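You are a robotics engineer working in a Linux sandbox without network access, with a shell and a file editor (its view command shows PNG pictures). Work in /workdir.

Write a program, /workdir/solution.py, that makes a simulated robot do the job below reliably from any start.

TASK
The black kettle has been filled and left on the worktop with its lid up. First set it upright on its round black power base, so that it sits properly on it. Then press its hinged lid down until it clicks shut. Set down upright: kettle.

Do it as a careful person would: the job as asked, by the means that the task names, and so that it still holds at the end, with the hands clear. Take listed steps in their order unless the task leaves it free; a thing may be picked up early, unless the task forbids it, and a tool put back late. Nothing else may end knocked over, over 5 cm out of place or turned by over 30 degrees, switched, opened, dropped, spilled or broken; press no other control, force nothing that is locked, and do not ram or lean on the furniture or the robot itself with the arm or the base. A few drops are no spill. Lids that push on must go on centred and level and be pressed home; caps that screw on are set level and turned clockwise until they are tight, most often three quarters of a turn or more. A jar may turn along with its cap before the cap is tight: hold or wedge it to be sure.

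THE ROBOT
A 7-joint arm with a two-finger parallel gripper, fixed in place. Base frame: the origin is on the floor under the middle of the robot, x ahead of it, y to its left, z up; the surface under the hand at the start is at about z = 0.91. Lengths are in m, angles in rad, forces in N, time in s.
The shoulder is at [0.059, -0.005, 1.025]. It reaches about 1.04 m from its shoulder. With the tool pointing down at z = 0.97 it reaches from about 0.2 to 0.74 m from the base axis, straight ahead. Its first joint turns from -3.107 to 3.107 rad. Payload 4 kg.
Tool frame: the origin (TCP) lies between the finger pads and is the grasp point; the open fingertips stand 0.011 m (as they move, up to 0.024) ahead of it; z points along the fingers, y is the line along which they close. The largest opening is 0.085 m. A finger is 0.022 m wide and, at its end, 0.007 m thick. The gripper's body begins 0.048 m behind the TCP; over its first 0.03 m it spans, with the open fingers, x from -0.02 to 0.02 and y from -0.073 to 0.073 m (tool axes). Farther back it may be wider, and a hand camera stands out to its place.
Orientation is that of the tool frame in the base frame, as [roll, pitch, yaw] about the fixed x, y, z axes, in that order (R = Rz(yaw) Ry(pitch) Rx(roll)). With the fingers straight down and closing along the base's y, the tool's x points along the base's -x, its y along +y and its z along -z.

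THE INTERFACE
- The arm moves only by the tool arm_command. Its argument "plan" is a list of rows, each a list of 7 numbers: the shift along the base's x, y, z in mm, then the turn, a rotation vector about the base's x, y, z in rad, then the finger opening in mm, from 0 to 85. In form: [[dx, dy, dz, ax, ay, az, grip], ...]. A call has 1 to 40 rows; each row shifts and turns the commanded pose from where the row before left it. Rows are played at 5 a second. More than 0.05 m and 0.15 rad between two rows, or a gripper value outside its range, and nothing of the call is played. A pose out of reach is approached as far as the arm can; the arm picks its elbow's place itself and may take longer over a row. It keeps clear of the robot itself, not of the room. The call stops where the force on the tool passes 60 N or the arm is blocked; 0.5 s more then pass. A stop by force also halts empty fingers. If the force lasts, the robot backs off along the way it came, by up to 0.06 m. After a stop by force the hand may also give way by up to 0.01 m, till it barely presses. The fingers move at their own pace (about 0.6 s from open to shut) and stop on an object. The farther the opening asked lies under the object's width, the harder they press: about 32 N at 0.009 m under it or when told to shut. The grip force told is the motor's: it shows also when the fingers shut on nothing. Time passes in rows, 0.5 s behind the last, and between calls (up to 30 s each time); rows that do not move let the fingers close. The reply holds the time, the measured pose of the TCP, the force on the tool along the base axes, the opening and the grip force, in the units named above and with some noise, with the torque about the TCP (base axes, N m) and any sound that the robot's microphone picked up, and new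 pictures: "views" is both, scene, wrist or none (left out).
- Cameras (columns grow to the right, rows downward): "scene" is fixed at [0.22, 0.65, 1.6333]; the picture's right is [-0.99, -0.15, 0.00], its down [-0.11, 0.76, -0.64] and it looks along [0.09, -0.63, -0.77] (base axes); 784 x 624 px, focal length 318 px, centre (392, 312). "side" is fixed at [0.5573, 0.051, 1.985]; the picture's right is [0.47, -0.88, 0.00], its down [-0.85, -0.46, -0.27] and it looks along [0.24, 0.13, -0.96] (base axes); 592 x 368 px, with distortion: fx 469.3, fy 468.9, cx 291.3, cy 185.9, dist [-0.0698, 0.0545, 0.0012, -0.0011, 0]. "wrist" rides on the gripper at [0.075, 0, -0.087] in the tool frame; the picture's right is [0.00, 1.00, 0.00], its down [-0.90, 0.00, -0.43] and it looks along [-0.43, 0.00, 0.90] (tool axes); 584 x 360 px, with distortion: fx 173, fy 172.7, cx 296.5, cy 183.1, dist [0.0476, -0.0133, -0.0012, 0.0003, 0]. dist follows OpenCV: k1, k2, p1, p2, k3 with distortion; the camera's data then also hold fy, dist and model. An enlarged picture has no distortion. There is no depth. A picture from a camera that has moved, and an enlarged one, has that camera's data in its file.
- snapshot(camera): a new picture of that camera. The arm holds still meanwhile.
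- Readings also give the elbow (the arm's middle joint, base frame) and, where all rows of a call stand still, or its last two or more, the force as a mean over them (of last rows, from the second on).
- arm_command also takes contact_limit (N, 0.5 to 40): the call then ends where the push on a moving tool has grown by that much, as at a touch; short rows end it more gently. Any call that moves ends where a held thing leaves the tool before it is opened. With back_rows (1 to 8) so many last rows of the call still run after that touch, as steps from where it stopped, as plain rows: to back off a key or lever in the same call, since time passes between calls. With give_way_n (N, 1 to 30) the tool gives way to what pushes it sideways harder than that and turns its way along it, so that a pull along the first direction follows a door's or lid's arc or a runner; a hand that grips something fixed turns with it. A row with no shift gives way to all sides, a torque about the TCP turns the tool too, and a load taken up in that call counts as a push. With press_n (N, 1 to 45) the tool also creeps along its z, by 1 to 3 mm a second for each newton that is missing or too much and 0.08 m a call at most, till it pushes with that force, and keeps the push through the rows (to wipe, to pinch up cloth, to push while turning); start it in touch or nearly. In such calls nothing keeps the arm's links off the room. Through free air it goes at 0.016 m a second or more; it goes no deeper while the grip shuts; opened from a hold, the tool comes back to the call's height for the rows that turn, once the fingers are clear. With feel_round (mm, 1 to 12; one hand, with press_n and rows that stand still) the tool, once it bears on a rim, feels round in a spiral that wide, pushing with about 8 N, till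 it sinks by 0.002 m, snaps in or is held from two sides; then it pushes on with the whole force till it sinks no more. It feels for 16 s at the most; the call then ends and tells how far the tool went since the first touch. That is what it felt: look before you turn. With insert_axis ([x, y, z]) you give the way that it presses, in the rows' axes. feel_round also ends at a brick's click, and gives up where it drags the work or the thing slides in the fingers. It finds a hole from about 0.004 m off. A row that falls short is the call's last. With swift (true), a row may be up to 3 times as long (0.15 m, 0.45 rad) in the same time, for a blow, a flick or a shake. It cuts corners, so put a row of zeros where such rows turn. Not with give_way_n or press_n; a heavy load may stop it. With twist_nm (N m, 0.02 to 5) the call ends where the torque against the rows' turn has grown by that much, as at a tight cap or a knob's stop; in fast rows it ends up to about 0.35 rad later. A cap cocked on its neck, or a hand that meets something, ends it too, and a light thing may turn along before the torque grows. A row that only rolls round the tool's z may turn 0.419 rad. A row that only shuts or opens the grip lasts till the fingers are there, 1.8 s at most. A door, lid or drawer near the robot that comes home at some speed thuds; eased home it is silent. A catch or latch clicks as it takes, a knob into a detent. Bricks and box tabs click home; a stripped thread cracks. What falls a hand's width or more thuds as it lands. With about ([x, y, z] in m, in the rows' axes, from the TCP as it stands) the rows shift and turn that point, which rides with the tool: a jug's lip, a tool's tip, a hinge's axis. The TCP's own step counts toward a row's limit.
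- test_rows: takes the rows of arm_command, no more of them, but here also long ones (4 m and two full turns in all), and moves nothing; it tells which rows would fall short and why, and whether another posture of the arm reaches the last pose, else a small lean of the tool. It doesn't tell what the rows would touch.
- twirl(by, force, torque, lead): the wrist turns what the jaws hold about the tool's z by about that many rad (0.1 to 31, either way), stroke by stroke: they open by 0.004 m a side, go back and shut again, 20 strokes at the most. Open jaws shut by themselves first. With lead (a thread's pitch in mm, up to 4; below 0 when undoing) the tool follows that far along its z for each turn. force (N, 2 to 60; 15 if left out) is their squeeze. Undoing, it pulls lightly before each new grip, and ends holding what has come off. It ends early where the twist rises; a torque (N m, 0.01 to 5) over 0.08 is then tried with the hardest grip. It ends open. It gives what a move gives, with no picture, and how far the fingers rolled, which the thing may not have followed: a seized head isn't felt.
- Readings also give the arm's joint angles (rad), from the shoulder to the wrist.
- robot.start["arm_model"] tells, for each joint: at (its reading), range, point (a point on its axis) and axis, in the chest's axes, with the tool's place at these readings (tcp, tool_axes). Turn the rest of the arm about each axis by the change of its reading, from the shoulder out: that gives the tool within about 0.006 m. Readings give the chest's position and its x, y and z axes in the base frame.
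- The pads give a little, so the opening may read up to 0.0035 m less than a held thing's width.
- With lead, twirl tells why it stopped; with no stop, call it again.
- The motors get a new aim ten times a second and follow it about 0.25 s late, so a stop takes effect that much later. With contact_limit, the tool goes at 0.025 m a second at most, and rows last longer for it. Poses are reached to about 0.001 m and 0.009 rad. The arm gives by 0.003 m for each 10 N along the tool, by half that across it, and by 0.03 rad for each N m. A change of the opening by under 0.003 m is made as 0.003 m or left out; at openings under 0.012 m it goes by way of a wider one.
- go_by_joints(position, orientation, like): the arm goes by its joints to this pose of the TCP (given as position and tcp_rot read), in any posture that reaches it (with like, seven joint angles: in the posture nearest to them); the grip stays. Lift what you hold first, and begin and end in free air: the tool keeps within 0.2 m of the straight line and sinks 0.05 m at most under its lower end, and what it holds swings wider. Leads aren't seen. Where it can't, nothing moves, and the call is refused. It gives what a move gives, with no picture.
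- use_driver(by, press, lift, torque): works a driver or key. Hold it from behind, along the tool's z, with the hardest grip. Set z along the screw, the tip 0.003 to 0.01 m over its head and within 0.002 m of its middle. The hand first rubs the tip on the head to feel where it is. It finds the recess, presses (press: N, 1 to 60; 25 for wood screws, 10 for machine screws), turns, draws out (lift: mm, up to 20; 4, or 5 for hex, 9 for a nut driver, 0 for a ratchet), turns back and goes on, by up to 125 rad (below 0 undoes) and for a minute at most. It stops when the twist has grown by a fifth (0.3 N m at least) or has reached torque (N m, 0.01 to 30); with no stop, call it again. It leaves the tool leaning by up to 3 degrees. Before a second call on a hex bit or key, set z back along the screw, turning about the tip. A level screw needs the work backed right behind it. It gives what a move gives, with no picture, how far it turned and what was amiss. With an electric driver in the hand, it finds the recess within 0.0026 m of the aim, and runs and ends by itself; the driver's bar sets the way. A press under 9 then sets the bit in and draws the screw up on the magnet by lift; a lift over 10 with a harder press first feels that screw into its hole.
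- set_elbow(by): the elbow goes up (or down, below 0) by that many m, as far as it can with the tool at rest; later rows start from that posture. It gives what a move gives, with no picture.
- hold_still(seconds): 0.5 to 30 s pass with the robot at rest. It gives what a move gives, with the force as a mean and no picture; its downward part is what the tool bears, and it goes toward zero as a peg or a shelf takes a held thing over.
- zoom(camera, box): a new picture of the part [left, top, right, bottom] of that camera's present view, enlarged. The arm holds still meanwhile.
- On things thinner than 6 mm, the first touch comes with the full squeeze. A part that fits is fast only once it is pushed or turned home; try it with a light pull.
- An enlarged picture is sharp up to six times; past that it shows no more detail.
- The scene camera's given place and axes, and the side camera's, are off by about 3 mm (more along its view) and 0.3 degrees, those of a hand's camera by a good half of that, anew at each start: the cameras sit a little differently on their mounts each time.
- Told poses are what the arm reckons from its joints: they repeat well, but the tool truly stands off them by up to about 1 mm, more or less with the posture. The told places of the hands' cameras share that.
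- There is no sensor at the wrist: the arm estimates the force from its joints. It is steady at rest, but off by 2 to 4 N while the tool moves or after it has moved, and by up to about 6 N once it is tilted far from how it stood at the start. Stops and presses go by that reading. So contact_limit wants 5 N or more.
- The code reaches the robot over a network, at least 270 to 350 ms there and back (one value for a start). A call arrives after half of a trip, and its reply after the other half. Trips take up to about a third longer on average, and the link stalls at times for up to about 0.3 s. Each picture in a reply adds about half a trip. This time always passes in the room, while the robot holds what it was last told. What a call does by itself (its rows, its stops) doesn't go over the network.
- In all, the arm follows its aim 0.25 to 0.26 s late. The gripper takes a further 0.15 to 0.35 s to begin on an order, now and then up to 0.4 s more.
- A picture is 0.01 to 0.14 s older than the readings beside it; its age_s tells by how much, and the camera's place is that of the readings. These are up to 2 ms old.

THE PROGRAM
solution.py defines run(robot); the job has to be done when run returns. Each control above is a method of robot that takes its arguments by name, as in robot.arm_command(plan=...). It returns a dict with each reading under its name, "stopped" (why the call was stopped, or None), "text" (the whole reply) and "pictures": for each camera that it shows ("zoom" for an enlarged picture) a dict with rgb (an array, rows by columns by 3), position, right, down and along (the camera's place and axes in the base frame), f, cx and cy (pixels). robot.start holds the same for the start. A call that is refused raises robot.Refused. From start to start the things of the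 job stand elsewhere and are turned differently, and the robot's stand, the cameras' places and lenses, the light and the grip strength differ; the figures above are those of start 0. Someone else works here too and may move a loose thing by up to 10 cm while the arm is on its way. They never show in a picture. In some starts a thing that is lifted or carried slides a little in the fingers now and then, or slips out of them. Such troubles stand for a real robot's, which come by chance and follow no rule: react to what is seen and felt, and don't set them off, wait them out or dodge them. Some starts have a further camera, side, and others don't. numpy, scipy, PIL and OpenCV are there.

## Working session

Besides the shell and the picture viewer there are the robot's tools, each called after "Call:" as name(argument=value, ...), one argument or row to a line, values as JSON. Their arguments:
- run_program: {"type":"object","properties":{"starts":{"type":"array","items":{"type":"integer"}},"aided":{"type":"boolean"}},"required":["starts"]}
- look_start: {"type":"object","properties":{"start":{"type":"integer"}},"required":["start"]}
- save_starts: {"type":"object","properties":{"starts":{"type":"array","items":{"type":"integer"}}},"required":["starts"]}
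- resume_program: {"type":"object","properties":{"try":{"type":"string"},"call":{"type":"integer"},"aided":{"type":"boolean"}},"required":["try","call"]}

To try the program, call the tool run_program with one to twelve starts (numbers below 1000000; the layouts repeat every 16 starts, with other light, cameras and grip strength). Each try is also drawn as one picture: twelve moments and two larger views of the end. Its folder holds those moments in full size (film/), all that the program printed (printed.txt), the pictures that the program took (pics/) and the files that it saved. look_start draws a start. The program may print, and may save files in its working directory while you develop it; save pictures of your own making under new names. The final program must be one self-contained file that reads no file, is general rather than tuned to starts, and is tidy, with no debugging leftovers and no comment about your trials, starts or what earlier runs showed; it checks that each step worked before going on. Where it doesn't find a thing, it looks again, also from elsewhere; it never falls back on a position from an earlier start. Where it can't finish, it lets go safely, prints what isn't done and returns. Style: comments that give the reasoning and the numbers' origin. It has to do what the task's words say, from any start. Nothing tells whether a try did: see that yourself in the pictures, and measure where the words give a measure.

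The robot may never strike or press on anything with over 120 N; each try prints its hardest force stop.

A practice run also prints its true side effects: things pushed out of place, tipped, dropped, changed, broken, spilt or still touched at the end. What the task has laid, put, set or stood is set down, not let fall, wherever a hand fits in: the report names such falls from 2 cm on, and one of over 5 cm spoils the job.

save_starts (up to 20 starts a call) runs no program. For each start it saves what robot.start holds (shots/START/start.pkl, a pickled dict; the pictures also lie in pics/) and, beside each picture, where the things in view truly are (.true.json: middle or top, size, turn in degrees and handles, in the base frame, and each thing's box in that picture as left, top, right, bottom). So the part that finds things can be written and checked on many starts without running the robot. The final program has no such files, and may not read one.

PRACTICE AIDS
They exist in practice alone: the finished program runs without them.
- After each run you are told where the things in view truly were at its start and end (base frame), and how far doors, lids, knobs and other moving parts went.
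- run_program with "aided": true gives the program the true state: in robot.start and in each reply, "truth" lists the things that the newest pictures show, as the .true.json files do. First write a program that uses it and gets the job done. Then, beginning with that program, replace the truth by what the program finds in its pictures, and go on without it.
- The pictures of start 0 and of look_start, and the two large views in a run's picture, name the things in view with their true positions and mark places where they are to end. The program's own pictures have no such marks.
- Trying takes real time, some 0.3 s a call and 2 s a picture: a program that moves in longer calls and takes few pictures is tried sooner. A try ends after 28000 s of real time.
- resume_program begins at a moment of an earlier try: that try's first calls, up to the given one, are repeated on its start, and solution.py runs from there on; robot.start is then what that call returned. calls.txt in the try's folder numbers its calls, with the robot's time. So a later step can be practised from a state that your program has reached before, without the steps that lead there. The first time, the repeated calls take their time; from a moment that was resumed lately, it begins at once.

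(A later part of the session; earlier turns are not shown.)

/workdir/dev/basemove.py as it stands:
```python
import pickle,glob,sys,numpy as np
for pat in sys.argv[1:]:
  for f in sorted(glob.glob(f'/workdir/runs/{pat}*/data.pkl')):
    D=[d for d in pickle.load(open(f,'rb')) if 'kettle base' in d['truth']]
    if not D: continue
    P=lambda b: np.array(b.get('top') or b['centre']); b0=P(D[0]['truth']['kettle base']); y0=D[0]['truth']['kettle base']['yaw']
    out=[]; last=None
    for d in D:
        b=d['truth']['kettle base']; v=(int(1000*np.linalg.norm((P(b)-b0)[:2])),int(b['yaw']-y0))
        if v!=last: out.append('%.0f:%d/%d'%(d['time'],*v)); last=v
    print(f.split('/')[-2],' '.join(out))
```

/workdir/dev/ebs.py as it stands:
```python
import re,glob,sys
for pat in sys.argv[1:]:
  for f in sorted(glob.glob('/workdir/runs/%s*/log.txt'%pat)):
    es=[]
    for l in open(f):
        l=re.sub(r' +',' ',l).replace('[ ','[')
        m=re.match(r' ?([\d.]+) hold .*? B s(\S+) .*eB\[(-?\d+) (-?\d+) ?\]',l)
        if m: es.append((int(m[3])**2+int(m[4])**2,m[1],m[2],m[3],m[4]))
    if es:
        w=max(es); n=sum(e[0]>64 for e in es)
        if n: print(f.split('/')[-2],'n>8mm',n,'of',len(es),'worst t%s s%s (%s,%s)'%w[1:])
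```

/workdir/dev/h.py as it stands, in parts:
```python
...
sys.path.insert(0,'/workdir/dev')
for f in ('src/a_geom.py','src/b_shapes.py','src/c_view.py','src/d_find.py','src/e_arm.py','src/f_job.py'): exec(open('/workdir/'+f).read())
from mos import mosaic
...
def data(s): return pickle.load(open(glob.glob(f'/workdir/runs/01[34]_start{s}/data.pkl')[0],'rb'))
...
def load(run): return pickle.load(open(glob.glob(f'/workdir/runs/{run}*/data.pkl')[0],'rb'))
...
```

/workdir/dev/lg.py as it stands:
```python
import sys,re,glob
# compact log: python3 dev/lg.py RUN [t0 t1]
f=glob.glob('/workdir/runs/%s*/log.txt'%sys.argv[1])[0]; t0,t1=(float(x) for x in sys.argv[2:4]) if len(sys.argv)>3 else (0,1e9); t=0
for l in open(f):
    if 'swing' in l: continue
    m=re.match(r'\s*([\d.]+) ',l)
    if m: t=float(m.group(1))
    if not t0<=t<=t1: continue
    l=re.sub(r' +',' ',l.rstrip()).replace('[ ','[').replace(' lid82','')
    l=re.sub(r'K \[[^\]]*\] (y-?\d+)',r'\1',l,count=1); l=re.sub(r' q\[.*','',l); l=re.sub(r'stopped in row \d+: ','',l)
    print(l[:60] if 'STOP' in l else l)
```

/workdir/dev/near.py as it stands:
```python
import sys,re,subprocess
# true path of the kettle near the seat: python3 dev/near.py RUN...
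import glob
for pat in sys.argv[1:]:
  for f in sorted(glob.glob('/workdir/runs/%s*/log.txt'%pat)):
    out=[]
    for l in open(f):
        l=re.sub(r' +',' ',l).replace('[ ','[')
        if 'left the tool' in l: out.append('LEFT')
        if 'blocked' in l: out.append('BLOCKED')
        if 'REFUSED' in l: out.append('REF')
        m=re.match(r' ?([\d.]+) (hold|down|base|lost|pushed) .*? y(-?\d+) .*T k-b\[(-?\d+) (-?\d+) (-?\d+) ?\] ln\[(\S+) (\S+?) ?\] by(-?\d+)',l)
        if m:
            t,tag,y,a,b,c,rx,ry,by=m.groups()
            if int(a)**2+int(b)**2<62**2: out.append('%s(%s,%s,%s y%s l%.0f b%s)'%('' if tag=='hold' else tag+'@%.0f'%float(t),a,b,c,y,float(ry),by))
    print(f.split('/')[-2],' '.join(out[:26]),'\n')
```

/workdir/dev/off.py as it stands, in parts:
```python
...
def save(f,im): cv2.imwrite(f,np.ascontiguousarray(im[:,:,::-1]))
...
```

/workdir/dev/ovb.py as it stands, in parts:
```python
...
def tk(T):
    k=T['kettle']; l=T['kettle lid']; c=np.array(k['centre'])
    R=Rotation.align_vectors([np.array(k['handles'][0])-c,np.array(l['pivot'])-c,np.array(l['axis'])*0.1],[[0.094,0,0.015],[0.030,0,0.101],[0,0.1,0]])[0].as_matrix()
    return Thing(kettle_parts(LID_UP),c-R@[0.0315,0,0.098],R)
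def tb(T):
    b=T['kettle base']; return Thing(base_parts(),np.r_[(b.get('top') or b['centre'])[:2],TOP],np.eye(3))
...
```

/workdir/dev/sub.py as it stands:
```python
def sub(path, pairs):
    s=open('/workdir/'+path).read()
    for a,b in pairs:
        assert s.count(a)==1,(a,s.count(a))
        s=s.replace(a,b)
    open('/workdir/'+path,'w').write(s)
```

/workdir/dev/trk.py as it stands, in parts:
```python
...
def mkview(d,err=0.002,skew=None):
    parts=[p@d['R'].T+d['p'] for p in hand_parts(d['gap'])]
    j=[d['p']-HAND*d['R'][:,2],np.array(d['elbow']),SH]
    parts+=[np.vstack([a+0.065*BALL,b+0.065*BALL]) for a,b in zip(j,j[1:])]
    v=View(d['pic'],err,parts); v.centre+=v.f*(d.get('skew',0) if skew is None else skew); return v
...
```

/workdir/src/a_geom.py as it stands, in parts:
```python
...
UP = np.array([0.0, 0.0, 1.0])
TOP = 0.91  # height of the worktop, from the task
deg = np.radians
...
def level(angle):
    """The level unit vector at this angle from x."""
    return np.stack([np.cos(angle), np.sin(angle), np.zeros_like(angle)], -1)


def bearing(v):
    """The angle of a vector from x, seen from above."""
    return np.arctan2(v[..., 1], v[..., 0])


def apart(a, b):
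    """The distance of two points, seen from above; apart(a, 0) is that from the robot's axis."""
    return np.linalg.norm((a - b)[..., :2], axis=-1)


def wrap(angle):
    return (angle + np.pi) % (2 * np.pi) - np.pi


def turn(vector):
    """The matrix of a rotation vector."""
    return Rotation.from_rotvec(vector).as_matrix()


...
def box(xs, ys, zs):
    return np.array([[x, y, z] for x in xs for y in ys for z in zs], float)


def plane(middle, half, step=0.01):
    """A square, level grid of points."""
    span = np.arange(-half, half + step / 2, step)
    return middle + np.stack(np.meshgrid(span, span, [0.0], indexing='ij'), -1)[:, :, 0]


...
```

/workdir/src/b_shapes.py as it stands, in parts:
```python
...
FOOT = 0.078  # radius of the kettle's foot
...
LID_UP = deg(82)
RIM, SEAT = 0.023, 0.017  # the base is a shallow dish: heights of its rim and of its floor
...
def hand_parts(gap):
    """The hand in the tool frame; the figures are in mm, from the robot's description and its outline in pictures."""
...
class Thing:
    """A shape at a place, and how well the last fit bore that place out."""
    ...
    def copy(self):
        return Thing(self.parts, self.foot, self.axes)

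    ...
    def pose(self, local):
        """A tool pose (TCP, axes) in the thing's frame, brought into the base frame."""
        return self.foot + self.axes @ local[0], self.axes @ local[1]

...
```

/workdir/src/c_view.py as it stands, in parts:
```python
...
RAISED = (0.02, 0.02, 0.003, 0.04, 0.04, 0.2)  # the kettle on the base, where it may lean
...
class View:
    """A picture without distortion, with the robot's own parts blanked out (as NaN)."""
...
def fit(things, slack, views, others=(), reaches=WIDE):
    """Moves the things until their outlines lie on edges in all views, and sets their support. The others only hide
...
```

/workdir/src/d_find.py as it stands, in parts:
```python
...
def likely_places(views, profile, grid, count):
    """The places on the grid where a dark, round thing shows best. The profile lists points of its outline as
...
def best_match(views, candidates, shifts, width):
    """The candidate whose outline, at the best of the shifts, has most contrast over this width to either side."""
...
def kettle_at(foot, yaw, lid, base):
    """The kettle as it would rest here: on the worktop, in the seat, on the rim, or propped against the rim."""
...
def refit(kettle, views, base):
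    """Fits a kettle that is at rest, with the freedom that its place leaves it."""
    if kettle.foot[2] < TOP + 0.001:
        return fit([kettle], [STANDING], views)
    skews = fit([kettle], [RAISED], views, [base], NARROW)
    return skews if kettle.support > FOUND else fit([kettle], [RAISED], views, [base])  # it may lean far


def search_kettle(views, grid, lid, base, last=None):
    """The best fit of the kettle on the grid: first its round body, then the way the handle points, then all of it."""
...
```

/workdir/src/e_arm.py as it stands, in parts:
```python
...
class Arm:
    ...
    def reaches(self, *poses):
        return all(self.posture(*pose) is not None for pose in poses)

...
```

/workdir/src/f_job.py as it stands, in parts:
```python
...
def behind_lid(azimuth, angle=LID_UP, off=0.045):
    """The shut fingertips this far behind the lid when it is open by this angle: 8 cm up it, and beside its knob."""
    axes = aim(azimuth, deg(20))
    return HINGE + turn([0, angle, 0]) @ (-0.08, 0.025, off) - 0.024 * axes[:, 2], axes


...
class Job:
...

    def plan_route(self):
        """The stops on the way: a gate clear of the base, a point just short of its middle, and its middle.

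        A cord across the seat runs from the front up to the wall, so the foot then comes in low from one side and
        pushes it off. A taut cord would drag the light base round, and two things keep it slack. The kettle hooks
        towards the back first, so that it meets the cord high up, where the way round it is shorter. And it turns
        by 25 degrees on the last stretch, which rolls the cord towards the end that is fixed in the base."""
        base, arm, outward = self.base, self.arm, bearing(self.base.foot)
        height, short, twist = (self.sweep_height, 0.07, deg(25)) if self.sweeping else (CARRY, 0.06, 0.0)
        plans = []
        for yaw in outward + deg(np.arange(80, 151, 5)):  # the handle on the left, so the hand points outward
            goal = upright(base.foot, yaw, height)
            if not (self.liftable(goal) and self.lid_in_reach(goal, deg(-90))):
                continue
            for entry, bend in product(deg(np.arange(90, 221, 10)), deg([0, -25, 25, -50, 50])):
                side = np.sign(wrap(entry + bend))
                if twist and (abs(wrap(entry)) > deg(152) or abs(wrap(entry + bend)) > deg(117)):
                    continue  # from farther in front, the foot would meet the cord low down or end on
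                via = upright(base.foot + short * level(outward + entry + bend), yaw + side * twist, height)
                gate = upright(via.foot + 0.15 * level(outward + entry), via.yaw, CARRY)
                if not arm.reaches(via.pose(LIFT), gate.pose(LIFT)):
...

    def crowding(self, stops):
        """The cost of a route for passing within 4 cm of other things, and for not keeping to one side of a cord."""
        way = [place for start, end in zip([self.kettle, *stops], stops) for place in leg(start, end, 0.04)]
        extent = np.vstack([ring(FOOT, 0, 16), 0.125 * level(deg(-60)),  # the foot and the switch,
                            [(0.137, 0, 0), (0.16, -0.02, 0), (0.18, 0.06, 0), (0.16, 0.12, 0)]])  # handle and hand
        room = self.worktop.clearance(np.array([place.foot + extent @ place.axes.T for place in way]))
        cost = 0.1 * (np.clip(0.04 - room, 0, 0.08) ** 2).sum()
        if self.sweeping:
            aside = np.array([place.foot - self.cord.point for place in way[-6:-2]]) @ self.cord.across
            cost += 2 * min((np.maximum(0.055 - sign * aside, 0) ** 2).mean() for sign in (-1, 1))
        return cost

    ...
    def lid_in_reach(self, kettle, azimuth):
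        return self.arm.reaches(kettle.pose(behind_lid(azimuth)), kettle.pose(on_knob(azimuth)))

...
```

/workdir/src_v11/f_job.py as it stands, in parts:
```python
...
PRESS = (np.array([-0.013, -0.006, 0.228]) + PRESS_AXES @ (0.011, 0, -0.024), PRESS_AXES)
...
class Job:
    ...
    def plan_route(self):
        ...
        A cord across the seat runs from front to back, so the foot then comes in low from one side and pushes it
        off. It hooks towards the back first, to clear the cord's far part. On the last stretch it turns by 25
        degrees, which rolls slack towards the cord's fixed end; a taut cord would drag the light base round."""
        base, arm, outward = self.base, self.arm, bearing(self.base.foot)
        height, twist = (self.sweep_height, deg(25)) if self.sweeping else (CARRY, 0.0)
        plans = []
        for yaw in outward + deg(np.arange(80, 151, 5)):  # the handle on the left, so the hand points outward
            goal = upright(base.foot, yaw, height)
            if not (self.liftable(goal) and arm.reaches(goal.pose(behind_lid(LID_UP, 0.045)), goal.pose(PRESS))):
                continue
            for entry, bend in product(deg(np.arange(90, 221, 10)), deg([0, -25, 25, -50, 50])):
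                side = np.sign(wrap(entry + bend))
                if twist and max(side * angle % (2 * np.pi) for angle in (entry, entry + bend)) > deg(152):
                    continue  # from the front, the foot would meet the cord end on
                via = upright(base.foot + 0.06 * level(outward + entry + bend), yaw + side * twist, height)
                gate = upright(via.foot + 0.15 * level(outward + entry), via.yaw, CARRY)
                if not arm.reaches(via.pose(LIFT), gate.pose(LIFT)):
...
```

```bash
cd /workdir; cp final_v4.py solution.py; python3 dev/near.py 079 | cut -c1-900; python3 dev/basemove.py 079 | cut -c1-220; python3 dev/ebs.py 079
```

```text
079_start125 (-3,59,28 y136 l1 b52) (9,47,29 y135 l1 b52) (22,36,29 y136 l1 b52) (26,35,30 y132 l3 b52) (22,27,27 y128 l2 b52) (20,19,24 y123 l2 b52) (19,11,25 y124 l-2 b52) (9,12,24 y131 l-1 b56) (-2,18,28 y131 l-5 b63) (-4,18,25 y133 l-2 b65) down@160(2,18,23 y133 l-1 b67) base@186(3,24,20 y132 l3 b67) (5,27,22 y132 l4 b67) (15,22,24 y137 l3 b72) (14,18,22 y144 l4 b73) down@240(18,6,24 y144 l1 b73) base@266(15,7,20 y143 l2 b73) base@312(15,7,20 y143 l2 b73) (14,7,21 y140 l1 b74) (14,11,20 y141 l2 b75) (-26,56,27 y137 l1 b77) LEFT LEFT LEFT LEFT 

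079_start221 (-6,53,27 y136 l-1 b52) (6,43,27 y137 l-0 b52) (17,29,28 y136 l-0 b52) (20,31,28 y134 l0 b52) (17,18,25 y128 l-1 b52) (17,19,27 y127 l-1 b52) (17,12,26 y124 l-3 b52) down@155(20,11,26 y124 l-2 b52) base@183(22,18,20 y122 l3 b53) (24,19,22 y124 l4 b53) (25,20,23 y124 l1 b54) (17,24,25 y129 l4 b59) (17,15,23 y135 l3 b64) down@242(19,14,21 y135 l4 b64) base@269(19,13,20 y134 l4 b65) (18,15,21 y136 l4 b65) (21,16,21 y137 l3 b65) (11,21,22 y139 l5 b70) (8,14,20 y145 l3 b72) down@326(12,13,20 y144 l3 b73) base@354(11,12,20 y145 l3 b73) base@411(11,12,20 y145 l3 b73) base@467(11,12,20 y146 l3 b73) base@514(11,12,20 y145 l3 b73) base@563(11,12,20 y146 l3 b73) base@610(11,12,20 y145 l3 b73) 

079_start29 (-6,61,27 y130 l0 b52) (8,47,30 y130 l1 b52) (20,34,28 y131 l0 b52) (25,33,23 y130 l1 b52) (20,26,25 y123 l2 b52) (18,16,26 y121 l-2 b52) (23,12,25 y120 l-2 b52) (9,12,25 y128 l-2 b54) down@145(11,18,24 y127 l-1 b59) base@172(14,28,22 y128 l4 b59) (9,32,21 y128 l3 b59) (11,21,30 y134 l3 b66) (7,22,29 y139 l3 b70) down@226(10,24,22 y139 l3 b70) base@253(8,27,20 y140 l4 b70) (6,28,22 y139 l4 b70) (13,18,21 y145 l4 b71) (15,19,20 y145 l4 b72) BLOCKED (4,7,18 y148 l1 b73) LEFT down@309(3,5,18 y148 l-0 b73) base@341(3,5,18 y147 l0 b73) base@397(3,5,18 y147 l0 b73) pushed@426(3,5,18 y146 l0 b73) base@466(0,6,16 y147 l-0 b73) 

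079_start333 (-3,55,31 y127 l1 b52) (10,44,23 y129 l0 b52) (24,32,23 y129 l1 b52) (28,30,23 y126 l2 b52) (28,24,22 y122 l3 b52) BLOCKED (30,19,22 y95 l4 b52) down@130(29,18,25 y96 l6 b52) REF REF REF 

079_start45 (-4,54,26 y136 l-0 b52) (9,42,26 y134 l0 b52) (26,31,28 y136 l1 b52) (35,33,28 y136 l3 b52) (31,28,24 y135 l-1 b52) (34,24,25 y136 l-3 b52) down@132(37,24,26 y136 l-2 b52) base@159(38,30,23 y136 l0 b52) (37,36,24 y136 l1 b52) (37,38,24 y137 l1 b52) (-4,56,27 y131 l0 b52) (8,42,28 y129 l0 b52) (23,29,28 y130 l1 b52) (25,26,29 y127 l2 b52) (26,22,29 y121 l3 b52) (22,15,25 y120 l-0 b52) (22,9,26 y118 l-3 b53) (16,11,29 y121 l-4 b53) (11,18,27 y127 l-3 b62) down@362(13,16,27 y127 l-2 b63) base@389(16,21,20 y125 l3 b63) REF (17,21,21 y124 l4 b63) (17,19,20 y132 l3 b67) (14,19,20 y138 l4 b71) down@442(16,18,21 y138 l4 b71) 

079_start61 (-5,57,31 y136 l-0 b52) (8,43,30 y135 l0 b52) (20,31,31 y136 l0 b52) (21,28,30 y131 l1 b52) (21,22,31 y126 l2 b52) (22,18,31 y122 l3 b52) (22,13,28 y122 l0 b52) (9,12,29 y128 l-1 b55) (-3,14,28 y134 l-5 b63) down@160(-3,8,25 y133 l-7 b64) base@188(-3,4,16 y138 l-0 b71) pushed@216(-3,4,16 y138 l-0 b71) base@250(-3,4,16 y139 l-0 b71) 

079_start125 13:0/0 143:4/4 146:14/11 154:15/13 177:18/15 231:24/20 234:24/21 257:25/21 353:24/22 356:24/23 362:21/25 372:21/9 378:33/-3 401:31/-3 446:37/-6 454:45/-12 457:50/-16 463:44/-11 489:47/-12 532:47/-10 536:57/-
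079_start221 13:0/0 173:1/1 228:2/2 234:10/7 238:10/12 259:10/13 317:10/17 317:23/18 321:25/20 345:25/21
079_start29 13:0/0 141:3/2 164:8/7 218:17/14 221:23/18 299:25/19 303:25/20 307:25/21 307:24/21
079_start333 12:0/0
079_start45 12:0/0 352:1/1 355:2/1 359:13/10 380:12/11 434:15/15 438:21/19 511:24/21 515:25/23 597:22/21 656:18/22 822:19/22 825:19/23 829:22/24 835:24/26 859:25/27
079_start61 13:0/0 148:4/3 156:13/11 179:2/19
079_start125 n>8mm 21 of 68 worst t378.3 s0.06 (-14,-44)
079_start221 n>8mm 1 of 28 worst t308.8 s0.64 (4,-7)
```

```bash
cd /workdir; cat > /tmp/e.py <<'EOF'
exec(open('dev/sub.py').read())
import re
old=open('src_v11/f_job.py').read(); new=open('src/f_job.py').read()
def grab(s): return s[s.index('    def plan_route(self):'):s.index('    def crowding(self, stops):')]
r=grab(old).replace("arm.reaches(goal.pose(behind_lid(LID_UP, 0.045)), goal.pose(PRESS))","self.lid_in_reach(goal, deg(-90))")
open('src/f_job.py','w').write(new.replace(grab(new),r))
EOF
python3 /tmp/e.py; diff src_v11/f_job.py src/f_job.py | grep -c .; sh dev/build.sh; cp -r src src_v16; sed -n '/def plan_route/,/def crowding/p' src/f_job.py
```

```text
63
    def plan_route(self):
        """The stops on the way: a gate clear of the base, a point 6 cm short of its middle, and its middle.

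        A cord across the seat runs from front to back, so the foot then comes in low from one side and pushes it
        off. It hooks towards the back first, to clear the cord's far part. On the last stretch it turns by 25
        degrees, which rolls slack towards the cord's fixed end; a taut cord would drag the light base round."""
        base, arm, outward = self.base, self.arm, bearing(self.base.foot)
        height, twist = (self.sweep_height, deg(25)) if self.sweeping else (CARRY, 0.0)
        plans = []
        for yaw in outward + deg(np.arange(80, 151, 5)):  # the handle on the left, so the hand points outward
            goal = upright(base.foot, yaw, height)
            if not (self.liftable(goal) and self.lid_in_reach(goal, deg(-90))):
                continue
            for entry, bend in product(deg(np.arange(90, 221, 10)), deg([0, -25, 25, -50, 50])):
                side = np.sign(wrap(entry + bend))
                if twist and max(side * angle % (2 * np.pi) for angle in (entry, entry + bend)) > deg(152):
                    continue  # from the front, the foot would meet the cord end on
                via = upright(base.foot + 0.06 * level(outward + entry + bend), yaw + side * twist, height)
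                gate = upright(via.foot + 0.15 * level(outward + entry), via.yaw, CARRY)
                if not arm.reaches(via.pose(LIFT), gate.pose(LIFT)):
                    continue
                # Other things being equal: a straight way in, with the handle in the middle of its range.
                cost = 1e-3 * (yaw + side * twist / 2 - outward - deg(115)) ** 2 + 1e-4 * bend ** 2
                stops = [gate, via, goal]
                cost += self.crowding(stops)
                if twist:
                    hook = outward + side * deg(57 if apart(base.foot, 0) < FAR else 90)  # not outward if far
                    stops.insert(2, upright(base.foot + 0.024 * level(hook), via.yaw, height))
                plans.append((cost, stops))
        if not plans:
            raise Unfinished('the base stands out of reach')
        return min(plans, key=lambda plan: plan[0])[1]

    def crowding(self, stops):
```

Call:
run_program(
  starts=[333,221,29,45],
  aided=true,
)

```text
start 333: the program ran to its end; ended at 262 s after 142 calls; force stops 0; side effects: kettle base cord was pushed out of place; picture: runs/080_start333/film.png
truly, at the start (base frame, m): kettle middle [0.68, 0.1, 1.008], turned 157.0 degrees; kettle base top [0.887, -0.221, 0.927], turned 52.0 degrees; kettle lid middle [0.659, 0.108, 1.166], turned to 81.9 degrees (shut 0.0, open 82.0); hob power key middle [0.367, -0.063, 0.916], slid to -0.0 (shut 0.0, open 0.002); hob minus key middle [0.339, -0.091, 0.916], slid to -0.0 (shut 0.0, open 0.002); hob plus key middle [0.31, -0.12, 0.916], slid to -0.0 (shut 0.0, open 0.002); hob one zone key middle [0.268, -0.162, 0.916], slid to -0.0 (shut 0.0, open 0.002); pan lid middle [0.438, -0.269, 1.021], turned -135.0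 degrees; hob two zone key middle [0.24, -0.19, 0.916], slid to -0.0 (shut 0.0, open 0.002); hob three zone key middle [0.211, -0.218, 0.916], slid to -0.0 (shut 0.0, open 0.002); saucepan middle [0.422, -0.322, 0.967], turned -107.0 degrees; hob four zone key middle [0.183, -0.247, 0.916], slid to -0.0 (shut 0.0, open 0.002); kettle switch middle [0.695, 0.198, 0.932], turned to -0.0 degrees (shut 0.0, open 14.0); pan lid middle [0.643, -0.325, 1.031], turned -135.0 degrees
truly, at the end (base frame, m): kettle middle [0.903, -0.201, 1.024], turned 102.0 degrees; kettle lid middle [0.908, -0.228, 1.125], turned to -0.0 degrees (shut 0.0, open 82.0); pan lid middle [0.643, -0.325, 1.031], turned -135.0 degrees; pan lid middle [0.438, -0.269, 1.021], turned -135.0 degrees
truly, parts that move: kettle lid turns from 0 (shut) to 82 (open) degrees: 81.9 at the start, -0 to 82 on the way, -0 at the end; hob power key slides from 0 (shut) to 2 (open) mm: -0 at the start, -0 to -0 on the way, -0 at the end; hob minus key slides from 0 (shut) to 2 (open) mm: -0 at the start, -0 to -0 on the way, -0 at the end; hob plus key slides from 0 (shut) to 2 (open) mm: -0 at the start, -0 to -0 on the way, -0 at the end; hob one zone key slides from 0 (shut) to 2 (open) mm: -0 at the start, -0 to -0 on the way, -0 at the end; hob two zone key slides from 0 (shut) to 2 (open) mm: -0 at the start, -0 to -0 on the way, -0 at the end; hob three zone key slides from 0 (shut) to 2 (open) mm: -0 at the start, -0 to -0 on the way, -0 at the end; hob four zone key slides from 0 (shut) to 2 (open) mm: -0 at the start, -0 to -0 on the way, -0 at the end
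Done: the kettle sits on its base, and its lid has clicked shut.

start 221: the program ran to its end; ended at 278 s after 142 calls; force stops 0; side effects: none; picture: runs/080_start221/film.png
truly, at the start (base frame, m): kettle middle [0.68, 0.1, 1.008], turned 157.0 degrees; kettle base top [0.887, -0.221, 0.927], turned 52.0 degrees; kettle lid middle [0.659, 0.108, 1.166], turned to 81.9 degrees (shut 0.0, open 82.0); hob power key middle [0.367, -0.063, 0.916], slid to -0.0 (shut 0.0, open 0.002); hob minus key middle [0.339, -0.091, 0.916], slid to -0.0 (shut 0.0, open 0.002); pan lid middle [0.438, -0.269, 1.021], turned -135.0 degrees; hob plus key middle [0.31, -0.12, 0.916], slid to -0.0 (shut 0.0, open 0.002); kettle switch middle [0.695, 0.198, 0.932], turned to -0.0 degrees (shut 0.0, open 14.0); saucepan middle [0.422, -0.322, 0.967], turned -107.0 degrees; pan lid middle [0.643, -0.325, 1.031], turned -135.0 degrees; stew pan middle [0.643, -0.325, 0.964], turned -135.0 degrees; kettle cord middle [0.868, -0.204, 1.018]
truly, at the end (base frame, m): kettle middle [0.868, -0.195, 1.024], turned 119.0 degrees; kettle base top [0.886, -0.228, 0.927], turned 64.0 degrees; kettle lid middle [0.882, -0.22, 1.125], turned to -0.0 degrees (shut 0.0, open 82.0); pan lid middle [0.438, -0.269, 1.021], turned -135.0 degrees; pan lid middle [0.643, -0.325, 1.031], turned -135.0 degrees
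truly, parts that move: kettle lid turns from 0 (shut) to 82 (open) degrees: 81.9 at the start, -0 to 82 on the way, -0 at the end; hob power key slides from 0 (shut) to 2 (open) mm: -0 at the start, -0 to -0 on the way, -0 at the end; hob minus key slides from 0 (shut) to 2 (open) mm: -0 at the start, -0 to -0 on the way, -0 at the end; hob plus key slides from 0 (shut) to 2 (open) mm: -0 at the start, -0 to -0 on the way, -0 at the end; kettle switch turns from 0 (shut) to 14 (open) degrees: -0 at the start, -0 to -0 on the way, 0 at the end; kettle socket switch turns from 0 (shut) to 16 (open) degrees: 16 at the start, 16 to 16 on the way, 16 at the end; toaster browning dial turns from 0 (shut) to 250 (open) degrees: 100 at the start, 100 to 100 on the way, 100 at the end; dryer water tank slides from 0 (shut) to 260 (open) mm: 0 at the start, 0 to 0 on the way, 0 at the end
Done: the kettle sits on its base, and its lid has clicked shut.

start 29: the program ran to its end; ended at 468 s after 284 calls; force stops 0; side effects: none; picture: runs/080_start29/film.png
truly, at the start (base frame, m): kettle middle [0.68, 0.1, 1.008], turned 157.0 degrees; kettle base top [0.887, -0.221, 0.927], turned 52.0 degrees; kettle lid middle [0.659, 0.108, 1.166], turned to 81.9 degrees (shut 0.0, open 82.0); hob power key middle [0.367, -0.063, 0.916], slid to -0.0 (shut 0.0, open 0.002); hob minus key middle [0.339, -0.091, 0.916], slid to -0.0 (shut 0.0, open 0.002); hob plus key middle [0.31, -0.12, 0.916], slid to -0.0 (shut 0.0, open 0.002); hob one zone key middle [0.268, -0.162, 0.916], slid to -0.0 (shut 0.0, open 0.002); pan lid middle [0.438, -0.269, 1.021], turned -135.0 degrees; hob two zone key middle [0.24, -0.19, 0.916], slid to -0.0 (shut 0.0, open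 0.002); hob three zone key middle [0.211, -0.218, 0.916], slid to -0.0 (shut 0.0, open 0.002); saucepan middle [0.422, -0.322, 0.967], turned -107.0 degrees; dryer dial middle [0.371, -0.043, 0.762], turned to 0.0 degrees (shut 0.0, open 300.0); hob four zone key middle [0.183, -0.247, 0.916], slid to -0.0 (shut 0.0, open 0.002); kettle switch middle [0.695, 0.198, 0.932], turned to -0.0 degrees (shut 0.0, open 14.0); pan lid middle [0.643, -0.325, 1.031], turned -135.0 degrees
truly, at the end (base frame, m): kettle middle [0.889, -0.202, 1.024], turned 100.0 degrees; kettle base top [0.895, -0.238, 0.927], turned 69.0 degrees; kettle lid middle [0.885, -0.18, 1.182], turned to 81.9 degrees (shut 0.0, open 82.0); pan lid middle [0.643, -0.325, 1.031], turned -135.0 degrees; pan lid middle [0.438, -0.269, 1.021], turned -135.0 degrees
truly, parts that move: kettle lid turns from 0 (shut) to 82 (open) degrees: 81.9 at the start, 81.8 to 82 on the way, 81.9 at the end; hob power key slides from 0 (shut) to 2 (open) mm: -0 at the start, -0 to -0 on the way, -0 at the end; hob minus key slides from 0 (shut) to 2 (open) mm: -0 at the start, -0 to -0 on the way, -0 at the end; hob plus key slides from 0 (shut) to 2 (open) mm: -0 at the start, -0 to -0 on the way, -0 at the end; hob one zone key slides from 0 (shut) to 2 (open) mm: -0 at the start, -0 to -0 on the way, -0 at the end; hob two zone key slides from 0 (shut) to 2 (open) mm: -0 at the start, -0 to -0 on the way, -0 at the end; hob three zone key slides from 0 (shut) to 2 (open) mm: -0 at the start, -0 to -0 on the way, -0 at the end; dryer dial turns from 0 (shut) to 300 (open) degrees: 0 at the start, 0 to 0 on the way, 0 at the end
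Not done: setting the kettle on its base and pressing its lid shut (the base stands out of reach).

start 45: the program ran to its end; ended at 383 s after 198 calls; force stops 0; side effects: kettle base was pushed out of place; kettle base cord was pushed out of place; picture: runs/080_start45/film.png
truly, at the start (base frame, m): kettle middle [0.68, 0.1, 1.008], turned 157.0 degrees; kettle base top [0.887, -0.221, 0.927], turned 52.0 degrees; kettle lid middle [0.659, 0.108, 1.166], turned to 81.9 degrees (shut 0.0, open 82.0); hob power key middle [0.367, -0.063, 0.916], slid to -0.0 (shut 0.0, open 0.002); hob minus key middle [0.339, -0.091, 0.916], slid to -0.0 (shut 0.0, open 0.002); hob plus key middle [0.31, -0.12, 0.916], slid to -0.0 (shut 0.0, open 0.002); hob one zone key middle [0.268, -0.162, 0.916], slid to -0.0 (shut 0.0, open 0.002); pan lid middle [0.438, -0.269, 1.021], turned -135.0 degrees; hob two zone key middle [0.24, -0.19, 0.916], slid to -0.0 (shut 0.0, open 0.002); hob three zone key middle [0.211, -0.218, 0.916], slid to -0.0 (shut 0.0, open 0.002); saucepan middle [0.422, -0.322, 0.967], turned -107.0 degrees; dryer dial middle [0.371, -0.043, 0.762], turned to 0.0 degrees (shut 0.0, open 300.0); hob four zone key middle [0.183, -0.247, 0.916], slid to -0.0 (shut 0.0, open 0.002); kettle switch middle [0.695, 0.198, 0.932], turned to -0.0 degrees (shut 0.0, open 14.0); pan lid middle [0.643, -0.325, 1.031], turned -135.0 degrees
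truly, at the end (base frame, m): kettle middle [0.872, -0.225, 1.024], turned 139.0 degrees; kettle base top [0.891, -0.249, 0.927], turned 84.0 degrees; kettle lid middle [0.893, -0.243, 1.125], turned to -0.0 degrees (shut 0.0, open 82.0); pan lid middle [0.648, -0.323, 1.031], turned -137.0 degrees; pan lid middle [0.438, -0.269, 1.021], turned -135.0 degrees; kettle plug middle [0.981, -0.254, 1.2], turned -135.0 degrees
truly, parts that move: kettle lid turns from 0 (shut) to 82 (open) degrees: 81.9 at the start, -0 to 82 on the way, -0 at the end; hob power key slides from 0 (shut) to 2 (open) mm: -0 at the start, -0 to -0 on the way, -0 at the end; hob minus key slides from 0 (shut) to 2 (open) mm: -0 at the start, -0 to -0 on the way, -0 at the end; hob plus key slides from 0 (shut) to 2 (open) mm: -0 at the start, -0 to -0 on the way, -0 at the end; hob one zone key slides from 0 (shut) to 2 (open) mm: -0 at the start, -0 to -0 on the way, -0 at the end; hob two zone key slides from 0 (shut) to 2 (open) mm: -0 at the start, -0 to -0 on the way, -0 at the end; hob three zone key slides from 0 (shut) to 2 (open) mm: -0 at the start, -0 to -0 on the way, -0 at the end; dryer dial turns from 0 (shut) to 300 (open) degrees: 0 at the start, 0 to 0 on the way, 0 at the end
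Done: the kettle sits on its base, and its lid has clicked shut.
```

```bash
cd /workdir; cp final_v4.py solution.py; python3 dev/near.py 080 | cut -c1-1000; python3 dev/basemove.py 080 | cut -c1-220; python3 dev/ebs.py 080; python3 dev/lg.py 080_start29 380 470 | cut -c1-200 | tail -12
```

```text
080_start221 (-33,47,28 y121 l0 b52) (-19,38,27 y120 l0 b52) (-5,31,29 y121 l0 b52) (12,21,26 y122 l0 b52) (17,18,32 y118 l1 b52) (16,14,31 y112 l2 b52) (19,9,28 y109 l1 b52) (19,5,23 y105 l-0 b52) (7,9,22 y113 l-3 b53) (-3,9,32 y110 l-3 b53) (-14,12,28 y112 l-9 b61) down@177(-4,9,25 y112 l-8 b62) base@206(-1,6,16 y120 l0 b64) pushed@238(-1,6,16 y121 l0 b64) base@276(-3,6,16 y119 l-0 b64) 

080_start29 (-43,43,24 y94 l-1 b56) (-42,42,25 y94 l-1 b56) (-38,34,23 y90 l-0 b60) (-37,34,25 y89 l0 b66) (-34,33,24 y89 l1 b66) (-34,33,25 y89 l1 b67) (-34,33,25 y88 l2 b67) down@199(-33,31,25 y88 l2 b67) base@229(-33,35,22 y92 l-0 b67) (-40,33,40 y89 l-1 b67) (-31,41,27 y117 l-1 b67) (-6,40,29 y122 l1 b67) (-1,30,29 y120 l0 b67) (4,24,29 y116 l1 b67) (4,18,27 y109 l1 b67) (6,10,29 y104 l1 b67) (9,3,29 y98 l2 b67) (3,4,30 y100 l0 b68) down@438(0,4,18 y101 l0 b69) base@465(-1,5,16 y101 l-0 b69) 

080_start333 (-38,31,30 y117 l-3 b52) (-33,32,28 y118 l-2 b54) (-17,30,28 y121 l-1 b57) (-14,23,29 y114 l-1 b57) (-10,18,29 y107 l-1 b57) (-1,15,30 y101 l-0 b60) (22,3,21 y97 l3 b89) (18,2,20 y99 l3 b89) (15,5,20 y101 l3 b89) down@171(11,1,19 y101 l2 b89) base@198(5,-1,16 y99 l0 b89) pushed@226(4,-1,16 y99 l-0 b89) base@260(5,2,16 y101 l0 b89) 

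080_start45 (-27,54,26 y125 l0 b52) (-19,41,26 y124 l-1 b52) (-4,35,28 y126 l0 b55) (6,23,27 y124 l-0 b55) (13,21,28 y120 l2 b55) (16,17,27 y116 l2 b55) (18,11,24 y114 l-1 b55) (21,13,25 y112 l-2 b62) (12,15,26 y119 l-2 b68) (4,13,25 y128 l-3 b73) down@146(12,12,24 y127 l-1 b73) base@173(14,13,20 y126 l3 b72) REF (13,14,21 y126 l3 b72) (13,10,24 y130 l2 b74) (14,8,25 y132 l2 b83) down@219(17,6,20 y132 l2 b83) base@245(18,7,20 y131 l3 b83) (15,8,21 y132 l2 b84) (14,9,22 y136 l2 b84) (11,8,22 y139 l2 b84) down@297(11,4,19 y139 l1 b84) base@324(5,3,16 y140 l-0 b84) pushed@350(5,3,16 y140 l-0 b84) base@381(5,3,16 y140 l-0 b84) 

080_start221 13:0/0 165:1/1 173:12/9 196:7/12
080_start29 13:0/0 170:0/1 175:3/4 183:8/8 186:14/14 189:15/14 191:16/15 433:17/16 456:18/17
080_start333 12:0/0 138:16/2 143:25/5 156:25/8 160:23/37 160:22/37
080_start45 12:0/0 112:3/3 134:14/10 138:21/16 142:26/21 164:24/20 211:25/22 215:28/31 286:28/32
080_start221 n>8mm 1 of 23 worst t173.0 s0.54 (3,10)
080_start29 n>8mm 4 of 56 worst t170.1 s0.49 (-4,10)
 elbow 0.024 [-0.9 1.1 -1.2 1.2 0.5 0.5 1.2] [-0.9 1.1 -1.2 1.2 0.5 0.5 1.2] dz -0.001 tcp [0.1 0. 0. ] 414.1
417.5 hold y109 ln[-0.3 1. ] s0.67 B s0.59 k-b[5 15 26] | eK[-1 -2 -2] ey-0.0 eB[-2 0] T k-b[4 18 27] ln[-1. 1.3] by67 n92 | F[1 -2 -9] g44.9/21
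421.4 hold y104 ln[0.1 1.1] s0.65 B s0.59 k-b[8 9 26] | eK[0 0 -3] ey0.2 eB[-2 1] T k-b[6 10 29] ln[-0.2 1.1] by67 n98 | F[1 -2 -9] g44.4/21
 elbow -0.039 [-0.7 0.9 -0.8 1.2 0.5 0.2 0.7] [-0.8 1. -1.2 1.2 1.2 0.4 0.2] dz -0.049 tcp [-0.2 -0.5 0.7] 425.2
427.8 hold y98 ln[0.5 1.7] s0.60 B s0.63 k-b[10 1 26] | eK[-1 -2 -3] ey0.1 eB[-2 1] T k-b[9 3 29] ln[-0.1 1.9] by67 n96 | F[-1 0 -9] g44.4/20
 elbow -0.022 [-0.6 0.9 -1. 1.2 1.3 0.4 -0.1] [-0.7 1. -1.2 1.2 1.5 0.5 -0.1] dz -0.033 tcp [0.5 -0.9 1.5] 430.7
433.1 hold y100 ln[0.1 0.4] s0.63 B s0.61 k-b[5 1 26] | eK[0 -1 -4] ey0.3 eB[-2 2] T k-b[3 4 30] ln[-0.1 0.5] by68 n98 | F[0 -1 -8] g44.4/20
 STOP the force on the tool changed by as much as was asked;
437.9 down y101 ln[1.1 0.9] s0.63 B s0.61 k-b[6 1 13] | eK[3 0 -4] ey1.0 eB[-3 3] T k-b[0 4 18] ln[1.4 0.4] by69 | F[1 -1 -2] g43.5/18
456.5 find 0.54 0.74 0.39
456.5 kettle y101 ln[0.2 0.4] s0.54 B s0.61 k-b[4 4 14] | eK[2 2 -2] ey1.0 eB[-3 3] T k-b[-1 5 16] ln[0.1 -0.1] by69 | F[0 -2 5] g46.4/0
465.4 base y101 ln[0.2 0.4] s0.54 B s0.38 k-b[-159 152 14] | eK[2 2 -2] ey1.0 eB[160 -145] T k-b[-1 5 16] ln[0.1 -0.1] by69 | F[0 -2 3] g46.4/0
```

```bash
cd /workdir; python3 dev/lg.py 079_start333 112 230 | cut -c1-210; python3 - <<'EOF'
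import pickle,numpy as np
from PIL import Image
ims=[]
for run,sel in (('080_start29',slice(-4,None)),('079_start333',slice(None))):
    D=pickle.load(open('/workdir/runs/%s/data.pkl'%run,'rb'))
    if run=='079_start333': D=[d for d in D if d['time']>131][:4]
    else: D=D[sel][:2]
    print([(d['cam'],round(d['time'])) for d in D])
    ims+=[Image.fromarray(d['pic']['rgb']).resize((520,370)) for d in D]
m=Image.new('RGB',(1040,1110))
for k,im in enumerate(ims): m.paste(im,(520*(k%2),370*(k//2)))
m.save('/workdir/m.png')
EOF
```

```text
114.3 hold y129 ln[0.1 -0.6] s0.55 B s0.52 k-b[16 28 23] | eK[-5 -5 0] ey-2.3 eB[3 0] T k-b[24 32 23] ln[0.1 0.9] by52 n97 | F[-1 3 -5] g41.9/20
118.0 hold y126 ln[0.4 0.9] s0.54 B s0.51 k-b[19 24 23] | eK[-5 -6 0] ey-2.4 eB[3 -1] T k-b[28 30 23] ln[-0. 2.3] by52 n100 | F[-1 2 -6] g41.9/20
121.9 hold y122 ln[-0. 1.5] s0.52 B s0.51 k-b[19 20 23] | eK[-5 -5 1] ey-1.7 eB[4 -1] T k-b[28 24 22] ln[-0.3 3.2] by52 n107 | F[0 1 -8] g41.9/20
 STOP the arm was blocked; the commanded pose is now the mea
126.5 hold y95 ln[0.8 -0.9] s0.34 B s0.46 k-b[-35 -2 22] | eK[-61 -22 0] ey-24.7 eB[4 -1] T k-b[30 19 22] ln[1.2 4.5] by52 n77 | F[0 2 -5] g41.6/19
 STOP the force on the tool changed by as much as was asked;
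130.3 down y96 ln[2. 0.5] s0.34 B s0.46 k-b[-32 -1 22] | eK[-58 -19 -3] ey-22.8 eB[4 -1] T k-b[29 18 25] ln[3.6 5.7] by52 | F[2 2 -5] g41.3/17
147.8 find 0.28 0.17 0.31
157.6 find 0.28 0.3 0.3
173.9 find 0.24 0.21 0.26
182.8 survey y148 ln[1.3 -1.9] s0.19 B s0.35 k-b[-1 18 24] | eK[-26 -5 3] ey27.7 eB[4 -2] T k-b[29 20 21] ln[0.1 4.2] by52 | F[-1 -3 1] g46.5/0
 REFUSED go_by_joints it found no way there; nothing moved [0.26, -0.37, 1.28] [-1.27, -0.32, 0.0, 1.74, -0.31, 0.87, 0.4]
189.2 survey y150 ln[0.8 -0.5] s0.15 B s0.33 k-b[3 16 23] | eK[-24 -6 1] ey28.8 eB[2 -1] T k-b[29 20 21] ln[0.1 4.2] by52 | F[0 -2 -1] g46.5/0
198.7 survey y5 ln[-1.8 0.2] s0.20 B s0.37 k-b[17 20 20] | eK[-10 -4 -1] ey-116.2 eB[3 -3] T k-b[29 20 21] ln[0.1 4.2] by52 | F[-1 0 3] g46.5/0
211.2 survey y4 ln[-2.6 0.4] s0.19 B s0.37 k-b[18 20 20] | eK[-9 -4 -1] ey-116.5 eB[3 -3] T k-b[29 20 21] ln[0.1 4.2] by52 | F[0 -1 -2] g46.5/0
 REFUSED go_by_joints it found no way there; nothing moved [0.08, 0.44, 1.28] [1.71, -0.26, 0.0, 1.7, 0.33, 0.85, -0.42]
 REFUSED go_by_joints it found no way there; nothing moved [0.09, 0.5, 1.28] [1.63, -0.08, 0.0, 1.49, 0.21, 0.93, -0.28]
223.8 survey y4 ln[-1.6 0.4] s0.19 B s0.38 k-b[16 20 19] | eK[-10 -4 -2] ey-116.6 eB[3 -3] T k-b[29 20 21] ln[0.1 4.2] by52 | F[1 3 4] g46.5/0
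[('wrist', 465), ('scene', 465)]
[('wrist', 148), ('scene', 148), ('wrist', 158), ('scene', 158)]
```

View /workdir/m.png

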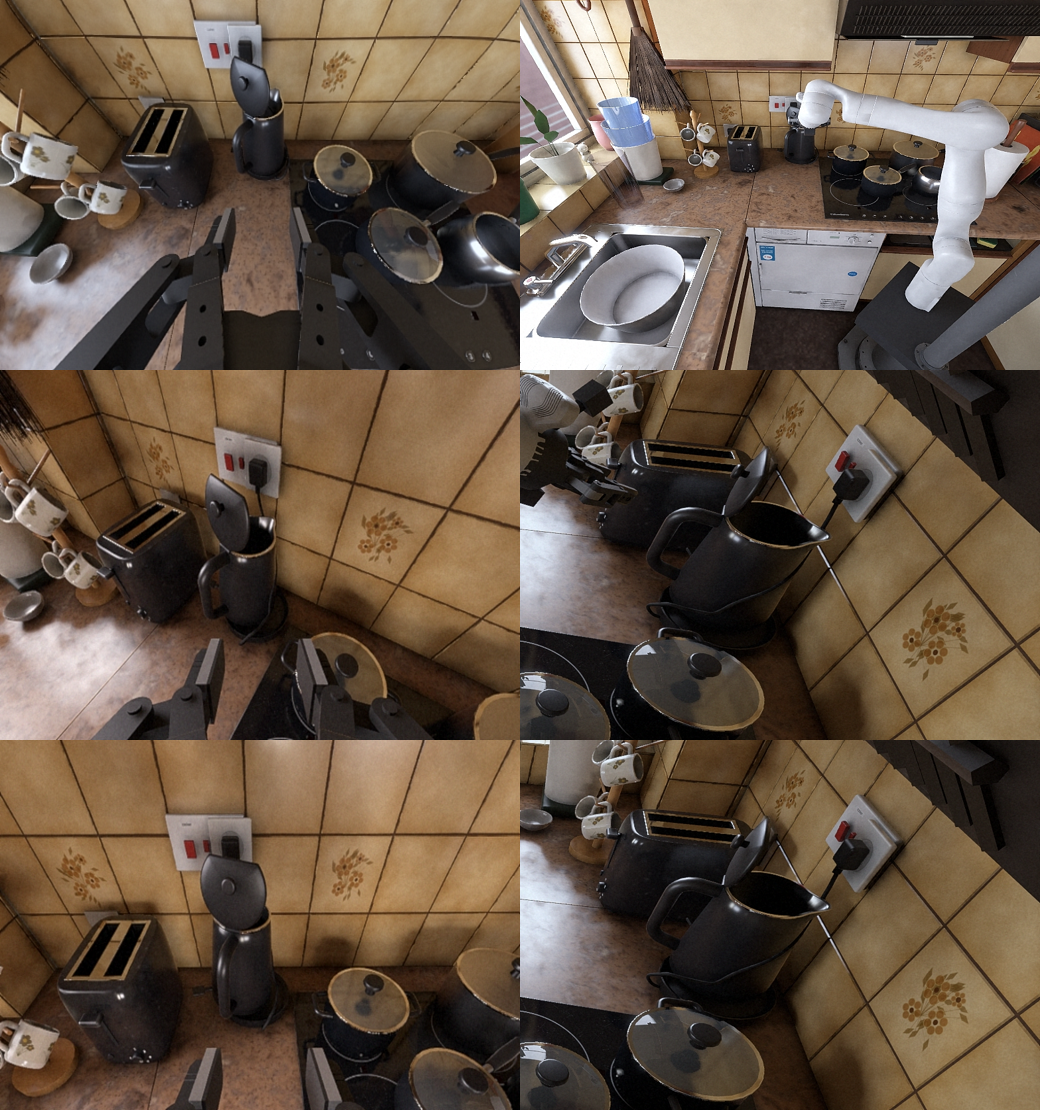

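```bash
cd /workdir; cat > /tmp/k.py <<'EOF'
exec(open('/workdir/dev/trk.py').read()); HAND=0.3095
import time
def wv(d): return View(d['pic'],0.005,[p@d['R'].T+d['p'] for p in hand_parts(d['gap'])][:5])
D=[d for d in pickle.load(open('/workdir/runs/079_start333/data.pkl','rb')) if d['time']>131]
for i in (0,2,4):
    views=[wv(D[i]),mkview(D[i+1])]; K,B=tk(D[i+1]['truth']),tb(D[i+1]['truth']); B.foot+=[0.004,-0.001,0]
    last=Thing(K.parts,K.foot+[-0.058,-0.019,0],turn(deg(96)*UP))
    grid=plane(np.r_[last.foot[:2],TOP],0.15)
    t=time.time(); g=search_kettle(views,grid,LID_UP,B,last); print('search',round(g.support,2),((g.foot-K.foot)*1000).round(),round(np.degrees(wrap(g.yaw-K.yaw))),round(np.degrees(g.tilt),1),'%.1fs'%(time.time()-t))
    k=K.copy(); refit(k,views,B); print(' from truth',round(k.support,2),((k.foot-K.foot)*1000).round())
    k=kettle_at(K.foot,K.yaw,LID_UP,B); refit(k,views,B); print(' from upright truth',round(k.support,2),((k.foot-K.foot)*1000).round())
    k=kettle_at(K.foot,K.yaw,LID_UP,B); fit([k],[RAISED],views,[B]); print(' wide',round(k.support,2),((k.foot-K.foot)*1000).round())
    out=[]
    for dy in range(-60,61,20):
        k=Thing(g.parts,g.foot,turn(deg(dy)*UP)@g.axes); fit([k],[RAISED],views,[B]); out.append('%d:%.2f(%d)'%(dy,k.support,np.degrees(wrap(k.yaw-K.yaw))))
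    print(' ',*out)
EOF
python3 /tmp/k.py
```

```text
search 0.28 [-55. -20.   2.] -26 2.1 1.0s
 from truth 0.49 [ 1. -1. -1.]
 from upright truth 0.49 [-2. -2. -0.]
 wide 0.48 [-1. -2. -0.]
  -60:0.18(-86) -40:0.19(-66) -20:0.18(-45) 0:0.29(-25) 20:0.19(-3) 40:0.20(13) 60:0.17(35)
search 0.28 [-49. -19.   1.] -21 0.9 0.9s
 from truth 0.51 [-5. -2.  0.]
 from upright truth 0.38 [-3. -3.  0.]
 wide 0.52 [-6. -3.  1.]
  -60:0.14(-86) -40:0.12(-61) -20:0.18(-37) 0:0.29(-18) 20:0.20(1) 40:0.16(19) 60:0.18(39)
search 0.3 [-17.  -7.   2.] 10 2.1 0.9s
 from truth 0.32 [ 5.  1. -2.]
 from upright truth 0.35 [-4. -2. -0.]
 wide 0.35 [-3. -2. -0.]
  -60:0.20(-45) -40:0.20(-29) -20:0.33(1) 0:0.31(9) 20:0.19(31) 40:0.21(53) 60:0.17(77)
```

```bash
cd /workdir; cat > /tmp/k2.py <<'EOF'
exec(open('/tmp/k.py').read().split('for i in')[0])
for i in (0,2,4):
    views=[wv(D[i]),mkview(D[i+1])]; K,B=tk(D[i+1]['truth']),tb(D[i+1]['truth']); B.foot+=[0.004,-0.001,0]
    grid=plane(np.r_[K.foot[:2]+[-0.058,-0.019],TOP],0.15); base=B; lid=LID_UP
    profile = [(a, 0.079 - 0.1 * z, z) for a in (-90, 90) for z in np.linspace(0.02, 0.18, 7)]
    profile += [(a, FOOT, 0) for a in range(-60, 61, 20)] + [(a, 0.06, 0.196) for a in range(120, 241, 30)]
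    shifts, yaws = box(*[np.linspace(-0.02, 0.02, 9)] * 2, [0]), deg(np.arange(0, 360, 10))
    grid = grid + RIM * UP * (apart(grid, base.foot) < 0.13)[..., None]
    E=lambda g:'%s y%d s%.2f'%(((g.foot-K.foot)*1000).round().astype(int),np.degrees(wrap(g.yaw-K.yaw)),g.support)
    for p in likely_places(views,profile,grid,4):
        c=[kettle_at(p,yaw,lid,base) for yaw in yaws]
        g=best_match(views,c,shifts,0.006); a=E(g); refit(g,views,base)
        # leaning towards the seat
        tilt=turn(deg(4)*level(bearing(p-base.foot)-np.pi/2))
        c=[Thing(k.parts,k.foot,tilt@k.axes) for k in [kettle_at(p,yaw,lid,base) for yaw in yaws]]
        h=best_match(views,c,shifts,0.006); b=E(h); refit(h,views,base)
        print(i,((p-K.foot)*1000).round(),a,'->',E(g),'| lean',b,'->',E(h))
EOF
python3 /tmp/k2.py
```

```text
0 [-28.   1.   2.] [-13  -4   2] y39 s0.00 -> [-13  -4   0] y35 s0.26 | lean [-13   1   2] y0 s0.00 -> [-2 -2  0] y-1 s0.49
0 [-28. -59.   2.] [-43 -54   2] y79 s0.00 -> [-50 -46   3] y79 s0.12 | lean [-48 -39   2] y19 s0.00 -> [-56 -39   2] y20 s0.17
0 [ 82. -19.   2.] [ 97 -19  -3] y69 s0.00 -> [ 85 -12  -3] y70 s0.16 | lean [ 77 -19  -3] y49 s0.00 -> [ 69 -13  -4] y42 s0.20
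0 [-128.    1.    2.] [-108  -14   -3] y109 s0.00 -> [-109  -16   -3] y112 s0.11 | lean [-108  -19   -3] y-60 s0.00 -> [-102  -21   -2] y-64 s0.16
2 [-18.  11.   2.] [-18   6   2] y29 s0.00 -> [-21   3   2] y28 s0.19 | lean [-13   6   2] y0 s0.00 -> [-6 -2  1] y-2 s0.51
2 [ 32. -39.   2.] [ 32 -39   2] y-120 s0.00 -> [ 29 -34   2] y-120 s0.15 | lean [ 17 -19   2] y9 s0.00 -> [ 19 -25   0] y2 s0.25
2 [-178.  -99.  -21.] [-158  -84  -21] y79 s0.00 -> [-151  -79  -21] y76 s0.11 | lean [-178  -84  -21] y-60 s0.00 -> [-187  -80  -21] y-65 s0.10
2 [-178.  -49.  -21.] [-163  -54   -9] y-50 s0.00 -> [-161  -57   -9] y-46 s0.11 | lean [-158  -64   -9] y89 s0.00 -> [-161  -65   -8] y88 s0.12
4 [-38. -59.   2.] [-53 -54   2] y39 s0.00 -> [-45 -44   2] y39 s0.21 | lean [-53 -39   2] y49 s0.00 -> [-55 -43   2] y50 s0.18
4 [  2. -49.   2.] [ -8 -49   2] y-120 s0.00 -> [-18 -39   2] y-115 s0.17 | lean [ -3 -39   2] y0 s0.00 -> [  0 -39   0] y-8 s0.20
4 [-28.   1.   2.] [-13 -19   2] y9 s0.00 -> [-17  -7   2] y10 s0.30 | lean [-13   1   2] y19 s0.00 -> [-12  -3   2] y16 s0.26
4 [-138.  -79.    2.] [-143  -89   -6] y-90 s0.00 -> [-149  -90   -6] y-90 s0.10 | lean [-138  -74   -6] y79 s0.00 -> [-128  -74   -6] y85 s0.18
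```

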